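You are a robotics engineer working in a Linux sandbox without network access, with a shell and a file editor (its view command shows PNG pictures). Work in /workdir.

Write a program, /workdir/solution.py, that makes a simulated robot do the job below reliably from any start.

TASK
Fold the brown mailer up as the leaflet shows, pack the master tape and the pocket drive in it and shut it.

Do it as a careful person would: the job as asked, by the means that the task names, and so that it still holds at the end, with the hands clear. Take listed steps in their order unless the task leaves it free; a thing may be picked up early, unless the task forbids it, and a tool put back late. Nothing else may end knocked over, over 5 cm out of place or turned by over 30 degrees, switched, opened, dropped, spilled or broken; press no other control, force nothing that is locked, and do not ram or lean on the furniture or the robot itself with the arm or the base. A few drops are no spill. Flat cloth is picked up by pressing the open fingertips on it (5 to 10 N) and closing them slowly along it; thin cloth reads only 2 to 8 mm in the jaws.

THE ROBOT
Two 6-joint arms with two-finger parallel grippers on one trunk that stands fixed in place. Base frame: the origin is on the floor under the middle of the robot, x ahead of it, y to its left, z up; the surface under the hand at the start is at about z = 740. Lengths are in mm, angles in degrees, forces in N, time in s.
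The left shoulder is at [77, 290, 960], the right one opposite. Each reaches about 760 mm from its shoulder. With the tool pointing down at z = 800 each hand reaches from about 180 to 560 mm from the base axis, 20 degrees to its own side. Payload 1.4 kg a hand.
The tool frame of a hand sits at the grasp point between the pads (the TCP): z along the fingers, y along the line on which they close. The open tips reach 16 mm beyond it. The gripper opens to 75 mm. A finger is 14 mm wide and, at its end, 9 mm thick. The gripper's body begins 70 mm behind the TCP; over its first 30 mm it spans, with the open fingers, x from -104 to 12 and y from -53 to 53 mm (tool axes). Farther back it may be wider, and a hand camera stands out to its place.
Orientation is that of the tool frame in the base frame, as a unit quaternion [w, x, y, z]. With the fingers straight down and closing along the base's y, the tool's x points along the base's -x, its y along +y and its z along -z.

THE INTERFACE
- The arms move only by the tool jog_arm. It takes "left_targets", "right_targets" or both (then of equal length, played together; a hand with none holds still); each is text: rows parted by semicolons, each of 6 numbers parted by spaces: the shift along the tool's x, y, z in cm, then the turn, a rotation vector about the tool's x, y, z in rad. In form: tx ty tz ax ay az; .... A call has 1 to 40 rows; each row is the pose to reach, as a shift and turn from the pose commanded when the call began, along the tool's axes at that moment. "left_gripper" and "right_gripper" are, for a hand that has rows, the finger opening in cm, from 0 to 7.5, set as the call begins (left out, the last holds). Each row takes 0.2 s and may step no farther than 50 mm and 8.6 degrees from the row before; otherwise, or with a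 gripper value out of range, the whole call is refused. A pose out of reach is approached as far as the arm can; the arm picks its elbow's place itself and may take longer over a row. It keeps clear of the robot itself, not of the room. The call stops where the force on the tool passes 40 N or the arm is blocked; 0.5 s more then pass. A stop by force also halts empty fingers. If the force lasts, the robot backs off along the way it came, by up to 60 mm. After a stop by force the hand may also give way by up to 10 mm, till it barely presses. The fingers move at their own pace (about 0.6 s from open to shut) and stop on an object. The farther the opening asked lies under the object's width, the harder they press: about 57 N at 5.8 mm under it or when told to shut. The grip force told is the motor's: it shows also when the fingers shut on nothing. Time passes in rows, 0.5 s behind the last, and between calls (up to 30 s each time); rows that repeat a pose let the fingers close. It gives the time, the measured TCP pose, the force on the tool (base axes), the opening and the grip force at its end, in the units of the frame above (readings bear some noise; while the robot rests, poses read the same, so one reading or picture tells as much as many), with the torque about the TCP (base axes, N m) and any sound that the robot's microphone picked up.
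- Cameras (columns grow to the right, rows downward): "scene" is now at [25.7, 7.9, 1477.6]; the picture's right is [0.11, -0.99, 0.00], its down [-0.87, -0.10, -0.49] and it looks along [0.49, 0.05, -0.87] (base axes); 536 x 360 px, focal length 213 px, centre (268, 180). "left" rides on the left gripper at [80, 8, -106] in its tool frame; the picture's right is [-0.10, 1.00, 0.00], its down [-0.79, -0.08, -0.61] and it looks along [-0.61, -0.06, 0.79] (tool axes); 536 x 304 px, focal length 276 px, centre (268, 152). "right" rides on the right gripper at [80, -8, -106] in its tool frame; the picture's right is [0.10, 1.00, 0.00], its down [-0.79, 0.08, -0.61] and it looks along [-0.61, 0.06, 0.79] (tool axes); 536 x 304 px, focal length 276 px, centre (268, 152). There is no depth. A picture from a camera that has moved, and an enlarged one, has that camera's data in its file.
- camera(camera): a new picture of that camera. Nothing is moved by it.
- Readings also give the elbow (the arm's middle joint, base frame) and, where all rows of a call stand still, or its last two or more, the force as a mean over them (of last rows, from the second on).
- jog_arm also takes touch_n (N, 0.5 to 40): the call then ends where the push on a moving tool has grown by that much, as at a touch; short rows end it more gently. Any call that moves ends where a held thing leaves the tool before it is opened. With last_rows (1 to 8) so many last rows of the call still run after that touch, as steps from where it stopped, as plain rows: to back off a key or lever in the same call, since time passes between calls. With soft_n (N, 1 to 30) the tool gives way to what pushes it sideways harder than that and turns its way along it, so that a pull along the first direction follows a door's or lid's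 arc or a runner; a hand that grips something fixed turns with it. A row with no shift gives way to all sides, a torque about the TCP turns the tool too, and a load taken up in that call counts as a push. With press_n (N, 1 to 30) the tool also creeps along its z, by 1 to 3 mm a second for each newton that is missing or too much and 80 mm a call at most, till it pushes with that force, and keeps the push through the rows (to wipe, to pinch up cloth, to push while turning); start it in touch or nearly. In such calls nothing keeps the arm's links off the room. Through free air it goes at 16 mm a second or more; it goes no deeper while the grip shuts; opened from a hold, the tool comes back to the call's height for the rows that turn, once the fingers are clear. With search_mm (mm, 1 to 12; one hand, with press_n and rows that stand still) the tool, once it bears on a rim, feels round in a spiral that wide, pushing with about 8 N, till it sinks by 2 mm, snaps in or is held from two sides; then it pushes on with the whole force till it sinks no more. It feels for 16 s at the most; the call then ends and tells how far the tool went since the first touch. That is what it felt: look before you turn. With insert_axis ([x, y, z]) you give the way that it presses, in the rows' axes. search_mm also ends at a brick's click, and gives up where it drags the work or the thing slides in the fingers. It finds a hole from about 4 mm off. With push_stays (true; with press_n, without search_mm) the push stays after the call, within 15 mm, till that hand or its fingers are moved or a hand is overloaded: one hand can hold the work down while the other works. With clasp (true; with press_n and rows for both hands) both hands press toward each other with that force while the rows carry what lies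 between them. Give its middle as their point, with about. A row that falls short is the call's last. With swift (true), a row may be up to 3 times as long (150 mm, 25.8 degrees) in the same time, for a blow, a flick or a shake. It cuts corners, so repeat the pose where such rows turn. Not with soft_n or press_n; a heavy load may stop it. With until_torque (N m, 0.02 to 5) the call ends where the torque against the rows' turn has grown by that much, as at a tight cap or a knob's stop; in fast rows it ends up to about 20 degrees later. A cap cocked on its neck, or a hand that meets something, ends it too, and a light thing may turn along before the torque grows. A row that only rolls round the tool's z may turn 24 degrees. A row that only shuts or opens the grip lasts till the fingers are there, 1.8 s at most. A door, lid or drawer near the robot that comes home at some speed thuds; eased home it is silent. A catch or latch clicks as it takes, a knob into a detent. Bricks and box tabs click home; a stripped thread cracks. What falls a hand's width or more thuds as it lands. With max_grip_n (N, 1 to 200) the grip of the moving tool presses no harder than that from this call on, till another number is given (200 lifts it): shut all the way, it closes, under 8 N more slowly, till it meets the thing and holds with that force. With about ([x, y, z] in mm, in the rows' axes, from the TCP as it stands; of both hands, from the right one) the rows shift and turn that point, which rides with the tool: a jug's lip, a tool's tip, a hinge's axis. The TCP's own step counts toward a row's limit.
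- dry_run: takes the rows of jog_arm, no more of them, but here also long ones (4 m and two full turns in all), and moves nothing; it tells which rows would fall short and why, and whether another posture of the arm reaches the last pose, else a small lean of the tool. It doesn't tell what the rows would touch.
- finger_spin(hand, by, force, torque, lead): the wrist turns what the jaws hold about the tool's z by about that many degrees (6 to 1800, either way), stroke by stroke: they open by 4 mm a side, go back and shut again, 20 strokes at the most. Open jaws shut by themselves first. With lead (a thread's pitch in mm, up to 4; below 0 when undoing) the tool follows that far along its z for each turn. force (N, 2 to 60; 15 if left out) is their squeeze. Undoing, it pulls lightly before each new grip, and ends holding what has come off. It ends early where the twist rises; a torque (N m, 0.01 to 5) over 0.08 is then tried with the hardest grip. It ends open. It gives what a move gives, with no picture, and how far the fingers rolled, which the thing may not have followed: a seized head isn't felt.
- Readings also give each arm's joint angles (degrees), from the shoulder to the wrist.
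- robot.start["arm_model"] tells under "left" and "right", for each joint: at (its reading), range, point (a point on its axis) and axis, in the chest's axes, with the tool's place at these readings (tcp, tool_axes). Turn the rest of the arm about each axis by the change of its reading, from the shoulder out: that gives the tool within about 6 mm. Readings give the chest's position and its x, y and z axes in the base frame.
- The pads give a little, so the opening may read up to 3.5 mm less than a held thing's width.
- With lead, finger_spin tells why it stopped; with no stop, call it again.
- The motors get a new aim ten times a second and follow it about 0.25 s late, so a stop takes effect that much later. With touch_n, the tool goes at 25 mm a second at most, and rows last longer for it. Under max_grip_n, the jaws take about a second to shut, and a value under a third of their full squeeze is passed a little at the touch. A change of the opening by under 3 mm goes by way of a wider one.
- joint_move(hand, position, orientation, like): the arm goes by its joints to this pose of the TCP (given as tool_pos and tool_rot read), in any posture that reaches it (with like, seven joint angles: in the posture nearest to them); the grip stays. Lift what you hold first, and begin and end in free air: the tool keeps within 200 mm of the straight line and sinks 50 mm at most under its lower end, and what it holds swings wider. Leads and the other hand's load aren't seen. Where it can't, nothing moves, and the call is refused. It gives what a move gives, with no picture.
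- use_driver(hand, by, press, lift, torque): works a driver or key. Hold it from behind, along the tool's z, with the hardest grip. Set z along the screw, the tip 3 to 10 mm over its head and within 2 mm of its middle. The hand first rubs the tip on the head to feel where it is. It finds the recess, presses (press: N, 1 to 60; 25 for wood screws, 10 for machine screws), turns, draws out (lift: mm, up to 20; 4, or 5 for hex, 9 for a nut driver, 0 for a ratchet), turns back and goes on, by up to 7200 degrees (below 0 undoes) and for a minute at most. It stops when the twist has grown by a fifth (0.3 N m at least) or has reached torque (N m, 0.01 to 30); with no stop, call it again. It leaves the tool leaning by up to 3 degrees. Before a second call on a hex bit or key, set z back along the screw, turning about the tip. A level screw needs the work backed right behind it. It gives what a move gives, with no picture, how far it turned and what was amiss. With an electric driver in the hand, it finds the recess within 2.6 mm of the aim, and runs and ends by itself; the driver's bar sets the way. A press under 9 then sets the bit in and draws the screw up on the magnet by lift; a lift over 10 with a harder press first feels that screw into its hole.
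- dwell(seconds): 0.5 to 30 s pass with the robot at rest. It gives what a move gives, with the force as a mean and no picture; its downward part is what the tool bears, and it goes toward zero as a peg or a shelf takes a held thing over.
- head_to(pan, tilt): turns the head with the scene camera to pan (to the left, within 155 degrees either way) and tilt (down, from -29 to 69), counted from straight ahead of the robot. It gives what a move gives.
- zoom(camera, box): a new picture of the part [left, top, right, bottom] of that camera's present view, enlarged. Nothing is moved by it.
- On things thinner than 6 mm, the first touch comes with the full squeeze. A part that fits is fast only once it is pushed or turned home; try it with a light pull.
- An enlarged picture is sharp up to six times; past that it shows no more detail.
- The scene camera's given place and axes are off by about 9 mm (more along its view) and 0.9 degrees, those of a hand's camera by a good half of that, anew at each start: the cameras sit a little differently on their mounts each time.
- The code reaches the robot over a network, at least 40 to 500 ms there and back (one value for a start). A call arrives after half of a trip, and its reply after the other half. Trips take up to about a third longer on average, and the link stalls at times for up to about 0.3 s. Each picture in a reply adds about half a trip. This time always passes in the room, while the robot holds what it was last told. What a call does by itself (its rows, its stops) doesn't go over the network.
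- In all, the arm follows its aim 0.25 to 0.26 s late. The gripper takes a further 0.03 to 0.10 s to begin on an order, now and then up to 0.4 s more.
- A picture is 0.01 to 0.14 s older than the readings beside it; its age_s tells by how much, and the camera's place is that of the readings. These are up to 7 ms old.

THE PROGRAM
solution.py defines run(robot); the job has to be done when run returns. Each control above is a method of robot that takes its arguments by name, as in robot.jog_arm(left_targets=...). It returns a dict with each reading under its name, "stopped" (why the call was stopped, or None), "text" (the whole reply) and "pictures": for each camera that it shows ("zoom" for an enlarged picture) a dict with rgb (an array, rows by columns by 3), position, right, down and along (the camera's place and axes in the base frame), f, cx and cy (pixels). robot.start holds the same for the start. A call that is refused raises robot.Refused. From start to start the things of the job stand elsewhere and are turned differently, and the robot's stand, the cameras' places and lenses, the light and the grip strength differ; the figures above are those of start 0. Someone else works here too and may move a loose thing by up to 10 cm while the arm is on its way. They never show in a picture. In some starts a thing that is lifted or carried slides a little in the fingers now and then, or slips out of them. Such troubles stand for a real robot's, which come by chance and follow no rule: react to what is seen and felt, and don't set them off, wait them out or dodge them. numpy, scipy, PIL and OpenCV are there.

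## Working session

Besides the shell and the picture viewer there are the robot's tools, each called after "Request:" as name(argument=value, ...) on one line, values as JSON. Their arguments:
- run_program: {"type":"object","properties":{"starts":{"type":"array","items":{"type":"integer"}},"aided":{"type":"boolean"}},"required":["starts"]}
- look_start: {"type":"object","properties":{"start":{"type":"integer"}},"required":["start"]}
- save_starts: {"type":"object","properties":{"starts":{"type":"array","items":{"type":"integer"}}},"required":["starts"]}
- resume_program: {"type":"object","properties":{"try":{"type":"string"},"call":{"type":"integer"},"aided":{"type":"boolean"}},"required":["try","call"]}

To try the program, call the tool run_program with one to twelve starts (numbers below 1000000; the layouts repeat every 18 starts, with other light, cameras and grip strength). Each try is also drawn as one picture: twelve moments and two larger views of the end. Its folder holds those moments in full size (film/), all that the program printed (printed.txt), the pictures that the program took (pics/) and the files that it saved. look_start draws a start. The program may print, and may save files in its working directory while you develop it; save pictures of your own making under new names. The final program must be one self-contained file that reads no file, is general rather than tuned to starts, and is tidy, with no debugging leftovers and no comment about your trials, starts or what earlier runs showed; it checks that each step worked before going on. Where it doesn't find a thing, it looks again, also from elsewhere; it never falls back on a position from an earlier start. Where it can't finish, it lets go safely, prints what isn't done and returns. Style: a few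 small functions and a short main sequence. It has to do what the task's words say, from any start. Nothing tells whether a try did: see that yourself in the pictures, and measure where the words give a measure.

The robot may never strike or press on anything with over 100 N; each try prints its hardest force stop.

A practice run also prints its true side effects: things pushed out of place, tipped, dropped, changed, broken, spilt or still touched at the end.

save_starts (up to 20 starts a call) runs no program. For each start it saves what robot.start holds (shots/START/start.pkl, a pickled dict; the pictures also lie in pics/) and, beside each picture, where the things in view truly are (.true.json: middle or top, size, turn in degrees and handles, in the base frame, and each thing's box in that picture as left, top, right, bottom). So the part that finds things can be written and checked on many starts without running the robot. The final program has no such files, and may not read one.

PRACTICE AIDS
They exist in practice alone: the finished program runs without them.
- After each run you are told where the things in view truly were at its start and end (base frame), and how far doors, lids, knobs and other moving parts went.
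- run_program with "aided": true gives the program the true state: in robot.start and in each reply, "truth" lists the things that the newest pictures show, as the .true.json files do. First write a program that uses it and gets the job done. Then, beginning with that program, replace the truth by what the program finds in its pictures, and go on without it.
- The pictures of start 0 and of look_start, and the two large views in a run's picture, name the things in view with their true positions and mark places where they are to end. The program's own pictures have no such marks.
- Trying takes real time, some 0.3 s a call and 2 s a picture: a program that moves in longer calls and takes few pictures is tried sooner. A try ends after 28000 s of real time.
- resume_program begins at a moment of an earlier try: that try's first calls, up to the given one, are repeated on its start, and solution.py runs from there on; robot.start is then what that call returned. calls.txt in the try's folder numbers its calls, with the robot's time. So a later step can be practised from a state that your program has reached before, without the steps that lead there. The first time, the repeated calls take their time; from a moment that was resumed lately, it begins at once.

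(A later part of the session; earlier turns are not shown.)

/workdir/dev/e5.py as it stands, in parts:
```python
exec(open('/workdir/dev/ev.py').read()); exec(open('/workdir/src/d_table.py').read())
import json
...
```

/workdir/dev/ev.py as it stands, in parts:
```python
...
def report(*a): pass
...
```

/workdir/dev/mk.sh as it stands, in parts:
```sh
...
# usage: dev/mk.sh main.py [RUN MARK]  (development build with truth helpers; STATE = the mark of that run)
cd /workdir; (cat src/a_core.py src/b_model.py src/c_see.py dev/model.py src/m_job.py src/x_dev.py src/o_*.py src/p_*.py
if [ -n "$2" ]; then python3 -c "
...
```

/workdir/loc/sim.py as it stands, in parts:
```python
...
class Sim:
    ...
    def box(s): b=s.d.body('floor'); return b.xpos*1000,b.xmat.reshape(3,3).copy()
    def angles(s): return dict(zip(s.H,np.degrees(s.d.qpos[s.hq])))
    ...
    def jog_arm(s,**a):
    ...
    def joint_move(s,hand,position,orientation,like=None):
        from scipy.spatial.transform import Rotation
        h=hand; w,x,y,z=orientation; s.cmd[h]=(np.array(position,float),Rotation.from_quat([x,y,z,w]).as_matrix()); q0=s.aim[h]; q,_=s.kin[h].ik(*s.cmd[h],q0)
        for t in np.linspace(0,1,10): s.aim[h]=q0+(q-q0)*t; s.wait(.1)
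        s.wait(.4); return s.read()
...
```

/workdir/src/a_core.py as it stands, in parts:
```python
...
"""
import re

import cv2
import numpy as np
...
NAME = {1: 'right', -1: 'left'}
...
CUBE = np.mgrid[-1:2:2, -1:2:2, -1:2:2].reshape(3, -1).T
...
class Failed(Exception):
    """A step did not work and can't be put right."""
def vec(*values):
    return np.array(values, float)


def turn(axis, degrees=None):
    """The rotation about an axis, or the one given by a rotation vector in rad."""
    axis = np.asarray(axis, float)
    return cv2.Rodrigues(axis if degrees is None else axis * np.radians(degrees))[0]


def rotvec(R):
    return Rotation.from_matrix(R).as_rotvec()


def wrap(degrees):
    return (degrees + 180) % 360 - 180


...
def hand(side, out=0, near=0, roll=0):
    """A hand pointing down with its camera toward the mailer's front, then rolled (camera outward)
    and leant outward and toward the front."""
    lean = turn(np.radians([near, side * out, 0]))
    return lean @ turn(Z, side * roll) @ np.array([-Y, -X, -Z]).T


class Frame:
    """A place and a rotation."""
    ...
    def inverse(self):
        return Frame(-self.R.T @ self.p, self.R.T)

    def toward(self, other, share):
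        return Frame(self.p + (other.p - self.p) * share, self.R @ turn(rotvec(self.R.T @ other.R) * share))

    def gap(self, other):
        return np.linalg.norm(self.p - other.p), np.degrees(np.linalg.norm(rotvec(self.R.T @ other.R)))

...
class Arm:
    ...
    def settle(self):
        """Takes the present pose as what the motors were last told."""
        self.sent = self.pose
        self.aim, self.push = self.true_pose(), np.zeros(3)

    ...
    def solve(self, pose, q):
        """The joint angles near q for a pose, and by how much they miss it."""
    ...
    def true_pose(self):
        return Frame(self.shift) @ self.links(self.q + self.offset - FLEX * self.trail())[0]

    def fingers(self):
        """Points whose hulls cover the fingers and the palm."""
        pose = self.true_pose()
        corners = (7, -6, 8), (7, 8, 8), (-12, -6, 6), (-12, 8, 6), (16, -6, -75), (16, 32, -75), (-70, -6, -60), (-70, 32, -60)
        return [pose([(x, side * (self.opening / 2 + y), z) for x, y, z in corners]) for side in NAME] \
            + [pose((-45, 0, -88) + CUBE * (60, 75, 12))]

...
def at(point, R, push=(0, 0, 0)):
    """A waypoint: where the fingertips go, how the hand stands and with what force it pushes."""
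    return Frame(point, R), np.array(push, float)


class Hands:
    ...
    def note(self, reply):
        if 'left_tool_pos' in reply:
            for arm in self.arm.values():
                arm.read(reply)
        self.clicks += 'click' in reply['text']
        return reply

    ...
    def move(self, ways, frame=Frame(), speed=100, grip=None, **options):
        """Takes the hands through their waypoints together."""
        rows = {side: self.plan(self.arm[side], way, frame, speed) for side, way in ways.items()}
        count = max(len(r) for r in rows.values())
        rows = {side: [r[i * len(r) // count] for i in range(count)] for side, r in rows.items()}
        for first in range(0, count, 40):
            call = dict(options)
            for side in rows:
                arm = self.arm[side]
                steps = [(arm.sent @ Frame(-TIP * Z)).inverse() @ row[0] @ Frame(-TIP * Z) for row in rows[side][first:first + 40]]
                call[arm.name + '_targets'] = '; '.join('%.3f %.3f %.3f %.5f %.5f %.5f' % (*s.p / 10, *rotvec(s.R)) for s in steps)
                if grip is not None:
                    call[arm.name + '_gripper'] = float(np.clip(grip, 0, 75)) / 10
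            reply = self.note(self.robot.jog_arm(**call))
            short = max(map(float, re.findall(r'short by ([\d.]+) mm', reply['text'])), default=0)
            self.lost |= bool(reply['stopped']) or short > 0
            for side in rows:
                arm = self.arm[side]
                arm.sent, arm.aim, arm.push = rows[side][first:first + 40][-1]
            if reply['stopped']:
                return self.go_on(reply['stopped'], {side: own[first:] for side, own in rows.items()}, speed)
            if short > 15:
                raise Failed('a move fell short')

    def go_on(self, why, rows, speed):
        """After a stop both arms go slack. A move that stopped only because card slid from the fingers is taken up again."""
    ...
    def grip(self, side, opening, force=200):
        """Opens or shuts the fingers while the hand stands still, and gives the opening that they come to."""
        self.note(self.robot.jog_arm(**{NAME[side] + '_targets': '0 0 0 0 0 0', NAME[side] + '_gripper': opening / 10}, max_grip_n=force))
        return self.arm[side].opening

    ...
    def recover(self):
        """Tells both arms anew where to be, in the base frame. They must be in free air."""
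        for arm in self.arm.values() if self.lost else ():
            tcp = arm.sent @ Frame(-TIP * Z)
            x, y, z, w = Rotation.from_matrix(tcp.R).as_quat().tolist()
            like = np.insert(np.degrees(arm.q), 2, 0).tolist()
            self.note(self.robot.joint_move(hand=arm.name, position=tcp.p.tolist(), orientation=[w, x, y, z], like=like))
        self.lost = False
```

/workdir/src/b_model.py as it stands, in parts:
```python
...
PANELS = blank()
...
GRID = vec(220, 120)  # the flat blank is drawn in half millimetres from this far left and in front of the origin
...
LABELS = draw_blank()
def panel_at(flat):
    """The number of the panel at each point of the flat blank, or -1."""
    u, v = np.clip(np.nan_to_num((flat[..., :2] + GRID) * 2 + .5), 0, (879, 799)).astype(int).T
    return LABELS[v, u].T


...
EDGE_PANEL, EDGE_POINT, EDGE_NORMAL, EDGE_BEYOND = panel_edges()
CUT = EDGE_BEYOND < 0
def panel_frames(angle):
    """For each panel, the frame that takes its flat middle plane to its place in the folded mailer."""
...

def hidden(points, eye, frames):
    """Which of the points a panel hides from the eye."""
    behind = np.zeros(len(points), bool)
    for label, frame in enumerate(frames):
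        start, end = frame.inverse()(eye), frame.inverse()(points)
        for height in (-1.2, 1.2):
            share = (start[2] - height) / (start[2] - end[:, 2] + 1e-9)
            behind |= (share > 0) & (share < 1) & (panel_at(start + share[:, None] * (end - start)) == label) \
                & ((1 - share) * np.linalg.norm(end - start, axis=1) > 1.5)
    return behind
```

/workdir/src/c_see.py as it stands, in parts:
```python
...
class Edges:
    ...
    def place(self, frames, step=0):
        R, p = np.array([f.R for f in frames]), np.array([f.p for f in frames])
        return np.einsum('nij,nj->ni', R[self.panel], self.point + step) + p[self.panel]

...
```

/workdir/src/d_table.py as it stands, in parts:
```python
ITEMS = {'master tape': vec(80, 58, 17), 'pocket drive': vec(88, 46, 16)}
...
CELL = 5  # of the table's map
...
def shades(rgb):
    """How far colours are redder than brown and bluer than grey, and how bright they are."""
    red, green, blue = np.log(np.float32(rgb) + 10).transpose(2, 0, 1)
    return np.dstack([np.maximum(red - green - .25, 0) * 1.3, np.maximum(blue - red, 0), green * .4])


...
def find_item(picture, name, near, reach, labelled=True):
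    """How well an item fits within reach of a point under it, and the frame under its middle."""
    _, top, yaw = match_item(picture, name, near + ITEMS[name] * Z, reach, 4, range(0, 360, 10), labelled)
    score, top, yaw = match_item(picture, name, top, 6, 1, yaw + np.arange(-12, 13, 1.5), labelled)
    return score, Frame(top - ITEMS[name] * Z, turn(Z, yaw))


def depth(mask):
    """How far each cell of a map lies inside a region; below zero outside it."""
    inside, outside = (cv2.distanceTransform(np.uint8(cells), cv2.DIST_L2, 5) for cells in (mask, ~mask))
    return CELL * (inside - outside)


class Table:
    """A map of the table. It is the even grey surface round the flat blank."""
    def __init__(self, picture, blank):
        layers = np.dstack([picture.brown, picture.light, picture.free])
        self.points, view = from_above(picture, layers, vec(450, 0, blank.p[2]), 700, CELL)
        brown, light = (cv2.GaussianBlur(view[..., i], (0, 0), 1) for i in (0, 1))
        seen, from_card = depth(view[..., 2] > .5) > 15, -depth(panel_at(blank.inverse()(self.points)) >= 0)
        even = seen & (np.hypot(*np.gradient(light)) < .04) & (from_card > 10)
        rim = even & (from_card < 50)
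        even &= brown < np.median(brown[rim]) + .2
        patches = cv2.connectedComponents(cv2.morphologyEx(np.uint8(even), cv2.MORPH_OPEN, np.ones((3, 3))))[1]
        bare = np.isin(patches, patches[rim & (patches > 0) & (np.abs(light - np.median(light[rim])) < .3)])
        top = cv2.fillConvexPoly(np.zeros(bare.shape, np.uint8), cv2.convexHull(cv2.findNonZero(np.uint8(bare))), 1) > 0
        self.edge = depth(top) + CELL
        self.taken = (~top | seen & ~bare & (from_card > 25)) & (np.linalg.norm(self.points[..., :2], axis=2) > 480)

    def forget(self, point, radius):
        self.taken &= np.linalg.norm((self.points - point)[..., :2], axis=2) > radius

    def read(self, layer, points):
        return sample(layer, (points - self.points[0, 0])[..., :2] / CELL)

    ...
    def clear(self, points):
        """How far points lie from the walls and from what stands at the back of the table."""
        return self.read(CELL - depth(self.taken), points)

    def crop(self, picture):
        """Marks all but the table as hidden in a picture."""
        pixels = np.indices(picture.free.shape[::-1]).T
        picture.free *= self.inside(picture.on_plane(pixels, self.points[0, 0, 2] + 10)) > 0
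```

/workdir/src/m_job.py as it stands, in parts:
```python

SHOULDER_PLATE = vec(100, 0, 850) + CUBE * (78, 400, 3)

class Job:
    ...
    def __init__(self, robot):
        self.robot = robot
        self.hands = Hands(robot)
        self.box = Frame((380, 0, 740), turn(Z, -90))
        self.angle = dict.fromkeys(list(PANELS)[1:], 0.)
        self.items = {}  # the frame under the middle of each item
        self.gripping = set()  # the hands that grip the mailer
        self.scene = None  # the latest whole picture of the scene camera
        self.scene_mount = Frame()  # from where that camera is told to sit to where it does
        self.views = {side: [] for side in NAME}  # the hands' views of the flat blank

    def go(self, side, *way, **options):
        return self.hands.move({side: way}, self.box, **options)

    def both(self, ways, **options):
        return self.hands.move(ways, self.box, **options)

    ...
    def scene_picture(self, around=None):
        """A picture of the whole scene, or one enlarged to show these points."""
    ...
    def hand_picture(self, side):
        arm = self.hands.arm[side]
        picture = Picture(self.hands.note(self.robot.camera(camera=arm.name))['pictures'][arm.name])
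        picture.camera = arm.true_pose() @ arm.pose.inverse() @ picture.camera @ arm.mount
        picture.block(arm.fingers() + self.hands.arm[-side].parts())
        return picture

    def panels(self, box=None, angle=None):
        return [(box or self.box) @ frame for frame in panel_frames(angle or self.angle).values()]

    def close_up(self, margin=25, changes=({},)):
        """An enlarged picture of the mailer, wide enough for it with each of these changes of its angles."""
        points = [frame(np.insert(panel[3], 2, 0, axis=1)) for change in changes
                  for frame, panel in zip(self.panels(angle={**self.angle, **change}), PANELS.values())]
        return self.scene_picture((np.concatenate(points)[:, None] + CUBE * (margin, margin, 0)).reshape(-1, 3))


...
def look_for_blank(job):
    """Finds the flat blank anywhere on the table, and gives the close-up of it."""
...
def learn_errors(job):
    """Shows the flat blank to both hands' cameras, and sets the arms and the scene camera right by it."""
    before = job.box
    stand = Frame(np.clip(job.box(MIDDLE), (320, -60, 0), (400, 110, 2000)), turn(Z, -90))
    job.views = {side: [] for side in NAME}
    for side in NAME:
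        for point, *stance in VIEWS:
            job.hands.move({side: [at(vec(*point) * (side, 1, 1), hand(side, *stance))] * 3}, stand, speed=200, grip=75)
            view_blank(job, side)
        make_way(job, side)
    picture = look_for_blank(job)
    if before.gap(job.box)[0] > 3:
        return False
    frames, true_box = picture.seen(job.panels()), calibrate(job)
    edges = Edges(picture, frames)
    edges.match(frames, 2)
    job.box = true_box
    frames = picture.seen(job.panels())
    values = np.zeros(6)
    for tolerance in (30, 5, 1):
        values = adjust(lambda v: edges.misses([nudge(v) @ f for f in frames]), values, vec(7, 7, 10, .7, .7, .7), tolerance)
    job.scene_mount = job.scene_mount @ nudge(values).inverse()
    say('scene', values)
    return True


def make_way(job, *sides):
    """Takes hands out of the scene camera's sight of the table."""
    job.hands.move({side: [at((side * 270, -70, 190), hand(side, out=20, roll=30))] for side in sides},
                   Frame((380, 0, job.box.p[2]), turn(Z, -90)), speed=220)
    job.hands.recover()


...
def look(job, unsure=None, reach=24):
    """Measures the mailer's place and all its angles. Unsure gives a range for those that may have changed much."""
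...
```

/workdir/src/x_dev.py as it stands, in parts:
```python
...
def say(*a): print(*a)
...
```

View /workdir/pics/s.png

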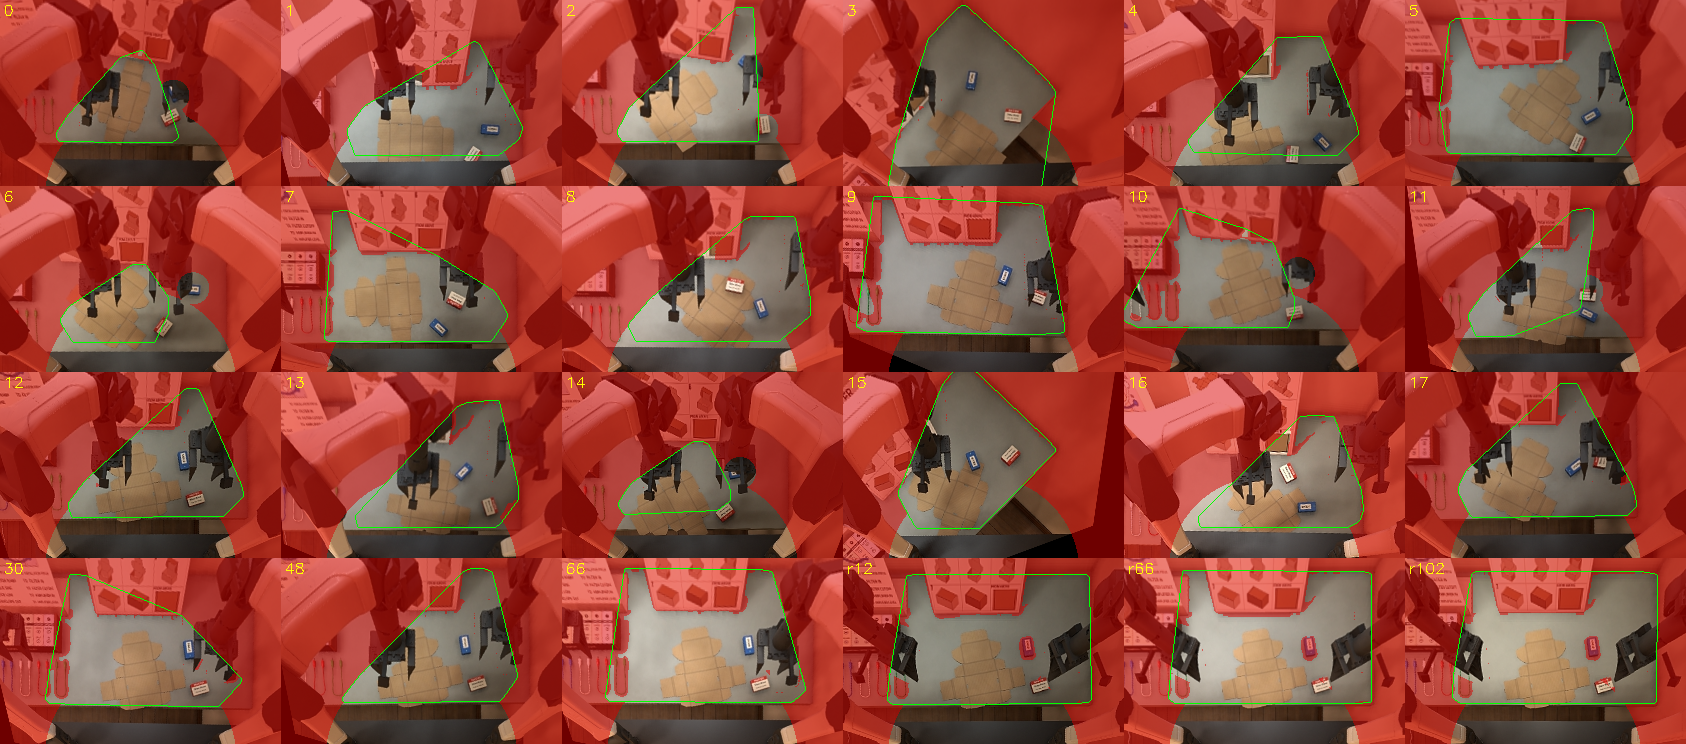

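```bash
cd /workdir && cp -r src dev/src047 && python3 - <<'E'
import re
def sub(f,a,b,n=1):
    s=open('src/'+f).read(); assert a in s,(f,a); open('src/'+f,'w').write(s.replace(a,b) if n==0 else s.replace(a,b,n))
# vision
sub('d_table.py',"np.maximum(red - green - .25, 0) * 1.3, np.maximum(blue - red, 0), green * .4","np.maximum(red - green - .25, 0), np.maximum(blue - red, 0), green * .7")
sub('d_table.py',"self.taken = (~top | seen & ~bare & (from_card > 25)) &","self.taken = (depth(~top | seen & ~bare & (from_card > 25)) > CELL) &")
sub('d_table.py',"return self.read(CELL - depth(self.taken), points)","return self.read(-depth(self.taken), points)")
sub('d_table.py',"self.points[0, 0, 2] + 10)) > 0","self.points[0, 0, 2] + 10)) > -12")
sub('m_job.py',"SHOULDER_PLATE = vec(100, 0, 850) + CUBE * (78, 400, 3)","SHOULDER_PLATE = vec(20, 0, 850) + CUBE * (160, 400, 3)")
sub('m_job.py',"        self.items = {}  # the frame under the middle of each item\n","        self.items = {}  # the frame under the middle of each item\n        self.table = None\n")
sub('m_job.py','''    def close_up(self, margin=25, changes=({},)):
        """An enlarged picture of the mailer, wide enough for it with each of these changes of its angles."""
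        points = [frame(np.insert(panel[3], 2, 0, axis=1)) for change in changes
                  for frame, panel in zip(self.panels(angle={**self.angle, **change}), PANELS.values())]
        return self.scene_picture((np.concatenate(points)[:, None] + CUBE * (margin, margin, 0)).reshape(-1, 3))
''','''    def close_up(self, margin=25, changes=({},)):
        """An enlarged picture of the mailer, wide enough for it with each of these changes of its angles."""
        points = np.concatenate([self.box(corners({**self.angle, **change})) for change in changes])
        return self.scene_picture((points[:, None] + CUBE * (margin, margin, 0)).reshape(-1, 3))
''')
sub('b_model.py','''def hidden(''','''def corners(angle):
    return np.concatenate([frame(np.insert(PANELS[name][3], 2, 0, axis=1)) for name, frame in panel_frames(angle).items()])


def hidden(''')
sub('m_job.py','''def make_way(job, *sides):
    """Takes hands out of the scene camera's sight of the table."""
    job.hands.move({side: [at((side * 270, -70, 190), hand(side, out=20, roll=30))] for side in sides},
                   Frame((380, 0, job.box.p[2]), turn(Z, -90)), speed=220)
    job.hands.recover()
''','''def make_way(job, *sides, high=False):
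    """Takes hands out of the scene camera's sight of the mailer, or high up, of the whole table."""
    ways = {side: [at((side * 275, -30, 330), hand(side, 0, 50, 15)) if high else at((side * 270, -70, 190), hand(side, 20, 0, 30))] for side in sides}
    job.hands.move(ways, Frame((380, 0, job.box.p[2]), turn(Z, -90)), speed=220)
    job.hands.recover()


def survey(job):
    """Finds the blank, learns the errors of the arms and cameras, and maps the table."""
    for pan, tilt in (0, 62), (0, 60), (8, 56), (-8, 66):
        job.hands.note(job.robot.head_to(pan=pan, tilt=tilt))
        try:
            make_way(job, *NAME, high=True)
            look_for_blank(job)
            make_way(job, *NAME)
            learn_errors(job)
            job.table = Table(job.scene_picture(), job.box)
            return
        except Failed as failure:
            report(job, 'FAILED %s' % failure)
            trouble = failure
    raise trouble
''')
sub('m_job.py','''    picture = look_for_blank(job)
    if before.gap(job.box)[0] > 3:
        return False
''','''    make_way(job, *NAME, high=True)
    picture = look_for_blank(job)
    if before.gap(job.box)[0] > 3:
        raise Failed('the flat mailer does not lie still')
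''')
sub('m_job.py',"    say('scene', values)\n    return True\n","    say('scene', values)\n")
# hands
sub('a_core.py','''        self.note(self.robot.jog_arm(**{NAME[side] + '_targets': '0 0 0 0 0 0', NAME[side] + '_gripper': opening / 10}, max_grip_n=force))
''','''        reply = self.note(self.robot.jog_arm(**{NAME[side] + '_targets': '0 0 0 0 0 0', NAME[side] + '_gripper': opening / 10}, max_grip_n=force))
        if reply['stopped']:
            self.go_on(reply['stopped'], {}, 100)
''')
sub('a_core.py',"            self.lost |= bool(reply['stopped']) or short > 0\n","            self.lost |= short > 0\n")
sub('a_core.py',"        for arm in self.arm.values():\n            arm.settle()\n        row","        for arm in self.arm.values():\n            arm.settle()\n        self.lost = True\n        row")
sub('a_core.py','''            self.note(self.robot.joint_move(hand=arm.name, position=tcp.p.tolist(), orientation=[w, x, y, z], like=like))
''','''            with suppress(self.robot.Refused):
                self.note(self.robot.joint_move(hand=arm.name, position=tcp.p.tolist(), orientation=[w, x, y, z], like=like))
''')
sub('a_core.py',"import re\n","import re\nfrom contextlib import suppress\n")
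E
cat > src/n_step.py <<'E'


def hold(job, side, point, R, push=(0, 0, -18)):
    """Presses shut fingertips on the card."""
    point = vec(*point, 5)
    job.go(side, at(point + 85 * Z, R), at(point + 14 * Z, R), speed=220, grip=0)
    job.go(side, at(point - 4 * Z, R), speed=60)
    job.go(side, at(job.now(side).p, R, push))


def grip_panel(job, side, name, point, R, force, angle=91):
    """Grips a panel that stands about upright, sets its wall to an angle and presses the mailer on the table by it."""
    upright = Frame(point, R)
    now = panel_frames(job.angle)[name] @ panel_frames({'front wall': angle, 'back wall': angle})[name].inverse() @ upright
    rolled = R @ turn(rotvec(R.T @ now.R) * (.3, 1, 1))  # the arm can't follow the whole slant of the lid
    job.go(side, at(now(-95 * Z), rolled), speed=220, grip=56)
    job.go(side, at(now.p, rolled), speed=100)
    job.gripping.add(side)
    if not 1 < job.hands.grip(side, 0) < 8:
        raise Failed('the fingers missed the ' + name)
    job.go(side, at(upright.p + (job.now(side).p - now.p) * (1, 0, 1), R, -force * Z / 2), speed=50)
    job.go(side, at(job.now(side).p, R, -force * Z))
    job.angle[name.replace('lid', 'back wall')] = angle - 1


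def grip_front(job, side, x=48, out=30, force=16):
    grip_panel(job, side, 'front wall', (side * x, -51, 35), hand(side, out, -1, 90), force)


def lift_off(job, *sides, height=110):
    """Takes the load off the hands, lets go and draws them back along the fingers."""
    for side in job.gripping & set(sides):
        job.go(side, at(job.now(side).p, job.now(side).R))
        job.hands.grip(side, 45)
        job.gripping.remove(side)
        job.go(side, at(job.now(side)(-70 * Z), job.now(side).R), speed=150)
    now = {side: job.now(side) for side in sides}
    job.both({side: [at(pose.p, pose.R), at(pose(-max(0, height - pose.p[2]) * Z), pose.R)] for side, pose in now.items()}, speed=200)


def withdraw(job):
    """Lets go and takes both hands clear, even if a move is stopped on the way."""
    for _ in range(3):
        with suppress(Failed):
            lift_off(job, *NAME)
            return make_way(job, *NAME)
    raise Failed('the hands are caught')


def attempt(job, what, step, done, unsure=None, tries=5):
    """Repeats a step till a new picture shows that it has worked. Unsure names the angles that it changes, with their ranges."""
    for _ in range(tries):
        if done():
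            return
        try:
            step(job)
        except Failed as trouble:
            report(job, 'FAILED %s' % trouble, '', 1, -1)
        withdraw(job)
        look(job, unsure)
    if not done():
        raise Failed('could not ' + what)
E
cat > src/o_place.py <<'E'


MIDDLE = vec(0, 45, 0)  # the flat blank lies within 230 mm of this point
SLIDING = .42  # friction of card on the table
BLANK_YAW = -47  # so turned, the front wall's edge is handy for the right hand and the lid's wing for the left


def placed(job, point, where, yaw):
    """The mailer's frame with this point of it at this place."""
    R = turn(Z, yaw)
    return Frame(vec(*where, job.box.p[2]) - R @ (point * vec(1, 1, 0)), R)


def best_place(job, point, where, yaws, landings):
    """The mailer's frame with a point of it near a place: clear of other things at each yaw, and at the last with room to land a finger at some spots."""
    places = np.insert(np.mgrid[-90:91:5, -90:91:5].reshape(2, -1).T + where, 2, 0, axis=1)[:, None]
    clear = job.table.clear(places + np.concatenate([(corners(job.angle) - point) @ turn(Z, yaw).T for yaw in yaws]))
    inside = job.table.inside(places + (np.array(landings) - point) @ turn(Z, yaws[-1]).T)
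    lack = np.maximum(15 - clear.min(axis=1), 0) + np.maximum(22 - inside.min(axis=1), 0)
    return placed(job, point, places[np.argmin(np.linalg.norm(places[:, 0, :2] - where, axis=1) + 5 * lack), 0, :2], yaws[-1])


def blank_place(job):
    return best_place(job, MIDDLE, (400, 40), [BLANK_YAW], [(26, -124, 0), (-92, 211, 0)])


def tray_place(job, side=0):
    """Where the mailer stands once its walls are up, with room to fold the flap on one side."""
    return best_place(job, np.zeros(3), (386, 25), [-90], [(side * 224, -27, 0)])


def lies_at(job, goal, point=(0, 0, 0), turned=4):
    return np.linalg.norm(job.box(point) - goal(point)) < 11.5 and abs(wrap(job.box.yaw - goal.yaw)) < turned


def slide(job, sides, goal, force, extra=1.):
    """Takes the mailer to the goal with hands that press on it or grip it."""
    grasps, start, twist = {side: job.now(side) for side in sides}, job.box, wrap(goal.yaw - job.box.yaw)
    pivot = np.mean([grasp.p for grasp in grasps.values()], axis=0)
    poses = [placed(job, pivot, (start(pivot) + share * (goal(pivot) - start(pivot)))[:2], start.yaw + share * twist)
             for share in np.linspace(0, extra, 9)]
    ways = {}
    for side, grasp in grasps.items():
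        path = [pose @ grasp for pose in poses]
        heading = np.gradient([step.p for step in path], axis=0)
        heading /= np.linalg.norm(heading, axis=1)[:, None] + .3
        ways[side] = [(path[0], -force * Z)] + [(step, force * (SLIDING * h - Z)) for step, h in zip(path, heading)]
    job.hands.move(ways, speed=90)
    job.box = goal


def press_spots(pose):
    """For each hand, a spot well inside the blank and far out on its own side, and how the hand stands there."""
    inside = cv2.erode(np.uint8(LABELS >= 0), np.ones((57, 57)))[::20, ::20]
    spots = np.insert(np.argwhere(inside)[:, ::-1] * 10. - GRID, 2, 0, axis=1)
    ahead, left, _ = (pose(spots) - (370, pose(MIDDLE)[1], 0)).T
    return {side: (spots[np.argmin(np.abs(left + side * 125) + np.maximum(np.abs(ahead) - 15, 0) * .8)],
                   turn(Z, -90 - pose.yaw) @ hand(side, out=28, roll=65)) for side in NAME}


def drag(job):
    """Presses the fingertips of both hands on the flat blank, and slides and turns it toward its place."""
    twist = wrap(BLANK_YAW - job.box.yaw)
    goal = blank_place(job)
    if abs(twist) > 48:
        goal = best_place(job, MIDDLE, (400, 40), job.box.yaw + np.sign(twist) * np.arange(0, 45, 11), [MIDDLE])
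    spots = press_spots(job.box.toward(goal, .5)).items()
    job.both({side: [at(spot + 75 * Z, R), at(spot + 18 * Z, R)] for side, (spot, R) in spots}, speed=220, grip=0)
    job.both({side: [at(spot + 2 * Z, R)] for side, (spot, R) in spots}, speed=50)
    slide(job, NAME, goal, 6, 1.1)
    report(job, 'dragged', '', 1, -1)


def place_blank(job):
    attempt(job, 'turn the flat mailer', drag, lambda: lies_at(job, blank_place(job), MIDDLE, 6), tries=9)


def place_tray(job, side=0):
    """Moves the mailer by its front wall."""
    def carry(job):
        grip_front(job, -1, 28, 10, 0)
        slide(job, [-1], goal, 0)
        report(job, 'carried', '', -1)
    goal = tray_place(job, side)
    attempt(job, 'set the mailer straight', carry, lambda: lies_at(job, goal), {'back wall': (56, 100)})
E
cat > src/o_things.py <<'E'


HAND_VIEWS = [at((330, -50, 190), hand(1, 0, 0, 90)), at((150, 50, 170), hand(1, 0, 15, -60)), at((250, 60, 170), hand(1, 0, 20, 0))]


def item_views(job):
    """Pictures of the table: first the scene camera's, then the right hand's from several places."""
    make_way(job, 1, high=True)
    yield job.scene_picture(vec(450, -130, job.box.p[2]) + CUBE * (260, 380, 0))
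    for view in HAND_VIEWS:
        job.hands.move({1: [view]}, Frame((380, 0, job.box.p[2]), turn(Z, -90)), speed=220, grip=75)
        yield job.hand_picture(1)


def see_items(job, names):
    """Finds items anywhere on the table, whichever face is up."""
    best = dict.fromkeys(names, (0, None))
    for picture in item_views(job):
        job.table.crop(picture)
        for name in names:
            for labelled in True, False:
                if best[name][0] < .6:
                    best[name] = max(best[name], find_item(picture, name, vec(450, -130, job.box.p[2]), 380, labelled), key=lambda found: found[0])
                    saw(job, picture, name, *best[name])
        if min(score for score, _ in best.values()) >= .6:
            break
    make_way(job, 1)
    for name, (score, item) in best.items():
        if score < .4:
            raise Failed('the %s is not to be seen' % name)
        job.items[name] = item
        job.table.forget(item.p, 85)


def from_shoulder(job, points):
    return np.asarray(points)[..., :2] - job.hands.arm[1].points[0, :2]


def reaching(job, point):
    """How the right hand stands to press on a point: it leans toward its shoulder when far, and away when near."""
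    x, y = from_shoulder(job, point)
    near = np.interp(np.hypot(x, y), [150, 290, 400, 650], [-25, 0, 0, 48])
    return turn(vec(y, -x, 0) / np.hypot(x, y), near) @ turn(Z, -90) @ hand(1, -15, 0, 90)


def slide_item(job, name, goal):
    """Presses shut fingers on an item and slides it over the table."""
    start = job.items[name](ITEMS[name] * Z)
    path = np.linspace(start, (*goal[:2], start[2]), 12)
    R, heading = reaching(job, start), (path[-1] - start) / (np.linalg.norm(path[-1] - start) + 1)
    job.hands.move({1: [at(start + 70 * Z - 30 * R[:, 2], R), at(start + 16 * Z, R)]}, speed=220, grip=0)
    job.hands.move({1: [at(start, R), at(start, R, -7 * Z), at(start, R, -7 * Z)]}, speed=50)
    if job.hands.arm[1].true_pose().p[2] < start[2] - 11:
        raise Failed('the fingers missed the ' + name)
    job.hands.move({1: [at(point, reaching(job, point), 7 * (SLIDING * heading - Z)) for point in path]}, speed=110)
    report(job, 'slid ' + name, '', 1)


def from_card(job, points):
    card = job.box(EDGE_POINT[CUT])[:, :2]
    return np.where(panel_at(job.box.inverse()(points)) < 0, np.linalg.norm(points[:, None, :2] - card, axis=2).min(axis=1), 0)


def room(job, points):
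    """How far an item at these points would lie outside the space in which the blank is turned and folded."""
    across, along, _ = tray_place(job, 1).inverse()(points).T
    turning = np.linalg.norm((points - blank_place(job)(MIDDLE))[:, :2], axis=1) - 275
    return np.min([turning, np.maximum(np.abs(along + 20) - 95, across - 365), from_card(job, points) - 65], axis=0)


def free_spot(job, name, lack):
    """The best spot to slide an item to: where nothing is lacking, well on the table, in easy reach and clear of the other item."""
    points, start = job.table.points[::2, ::2].reshape(-1, 3), job.items[name].p
    points = points[job.table.inside(points) > 40]
    reach = np.linalg.norm(from_shoulder(job, points), axis=1)
    cost = 20 * (np.maximum(lack(points), 0) + np.maximum(65 - job.table.inside(points), 0) + np.maximum(65 - job.table.clear(points), 0))
    cost += 2 * np.maximum(np.abs(reach - 335) - 90, 0) + .3 * np.linalg.norm(points - start, axis=1)
    for other in job.items.keys() - {name}:
        gaps = np.linalg.norm(np.linspace(start, points, 12) - job.items[other].p, axis=2)
        cost += 20 * np.maximum(125 - gaps[-1], 0) + 4 * np.maximum(95 - gaps.min(axis=0), 0)
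    return points[cost.argmin()]


def clear_space(job):
    """Slides the items out of the way of the folding. The left hand holds the blank down if one lies on it."""
    def in_the_way():
        see_items(job, ITEMS)
        spare = {name: room(job, item.p[None])[0] for name, item in job.items.items()}
        return sorted((name for name in ITEMS if spare[name] < -12), key=spare.get)
    for _ in range(7):
        names = in_the_way()
        if not names:
            return
        with suppress(Failed):
            if from_card(job, job.items[names[-1]].p[None])[0] < 50:
                spot, R = press_spots(job.box)[-1]
                hold(job, -1, spot[:2], R, -12 * Z)
            slide_item(job, names[-1], free_spot(job, names[-1], lambda points: 10 - room(job, points)))
        withdraw(job)
        look(job)
    raise Failed('could not slide the %s out of the way' % ' and the '.join(names))


def grasp_stance(job, item):
    """How the right hand can stand to grip an item across its width, or None."""
    arm = job.hands.arm[1]
    if item.p[0] > 280 and job.table.clear(item.p[None])[0] > 50:
        for out in 0, 12, -12:
            for grasp in item, item @ Frame(R=turn(Z, 180)):
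                q, miss = arm.solve(grasp @ Frame((15, 0, 60), hand(1, out, 0, 90)), arm.q)
                if miss < 1 and np.minimum(q - arm.limits[0], arm.limits[1] - q).min() > .1:
                    return grasp, hand(1, out, 0, 90)
    return None


def holds(job, name):
    if abs(job.hands.arm[1].opening - ITEMS[name][1]) > 6:
        raise Failed('the %s is not in the fingers' % name)


def pick_up(job, name, grasp, R):
    """Checks an item's place with the hand's camera, and grips it. Gives the pose of the grip."""
    job.hands.move({1: [at((15, 0, 110), R), at((15, 0, 60), R)]}, grasp, speed=220, grip=75)
    picture = job.hand_picture(1)
    score, item = max((find_item(picture, name, grasp.p, 40, labelled) for labelled in (True, False)), key=lambda found: found[0])
    saw(job, picture, name, score, item)
    twist = wrap(2 * (item.yaw - grasp.yaw)) / 2
    if score < .5 or abs(twist) > 15:
        raise Failed('the %s has been moved' % name)
    grasp = Frame(item.p, turn(Z, twist) @ grasp.R)
    job.hands.move({1: [at(32 * Z, R), at(6 * Z, R)]}, grasp, speed=80)
    job.hands.grip(1, 0)
    report(job, 'gripped', '', 1)
    return grasp @ Frame(6 * Z, R)


def lay_in(job, name, level):
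    """Carries an item, as low as the wall allows, to the middle of the mailer and lays it down at this height."""
    R, pose = turn(X, 7) @ hand(1, 5, 0, 90), job.now(1)
    holds(job, name)
    job.go(1, at(pose.p + 34 * Z, pose.R), at((175, -25, 45), R), at((165, -28, 92), R), at((0, -20, 90), R), at((0, -4, 75), R), speed=130)
    holds(job, name)
    job.go(1, at((0, 4, level + 11), R), speed=60)
    report(job, 'lowered', 'l fw', 1)
    job.hands.grip(1, ITEMS[name][1] + 6)
    job.go(1, at((0, -4, level + 70), R), at((0, -25, 120), R), speed=100)


def fetch(job, name, level):
    """Packs an item, or first slides it to where the hand can grip it."""
    see_items(job, [name])
    stance = grasp_stance(job, job.items[name])
    if stance is None:
        handy = job.box((215, 0, 0))
        return slide_item(job, name, free_spot(job, name, lambda points: np.linalg.norm(points - handy, axis=1) - 45))
    picked = pick_up(job, name, *stance)
    try:
        lay_in(job, name, level)
    except Failed:
        job.hands.move({1: [at(100 * Z, picked.R), at(2 * Z, picked.R)]}, Frame(picked.p), speed=130)
        job.hands.grip(1, 75)
        raise


def is_packed(job, name, level):
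    picture = job.close_up()
    score, item = max((find_item(picture, name, job.box(level * Z), 40, labelled) for labelled in (True, False)), key=lambda found: found[0])
    saw(job, picture, name, score, item)
    return score > .45 and (np.abs(job.box.inverse()(item.p)[:2]) < (40, 28)).all()


def pack(job):
    level = 3
    for name, size in ITEMS.items():
        attempt(job, 'pack the ' + name, lambda job: fetch(job, name, level), lambda: is_packed(job, name, level), tries=6)
        job.items.pop(name, None)
        level += size[2]
E
rm src/o_items.py; cat loc/t2.py; grep -n "max_grip" loc/sim.py
```

```text
exec(open('/workdir/loc/h.py').read())
import os
s=Sim(box=eval(os.environ.get("B","(365,12,-48)")),items=((430,-350,0),(540,-350,0)),mu_t=.42); s.auto=1; s.views=eval(os.environ.get("V","[(70,25,(0,30,80),520)]"))
exec(open(sys.argv[1]).read())
try: run(s)
finally: s.sheet()
158:                if 'max_grip_n' in a: s.gmax[h]=min(57,a['max_grip_n'])
```

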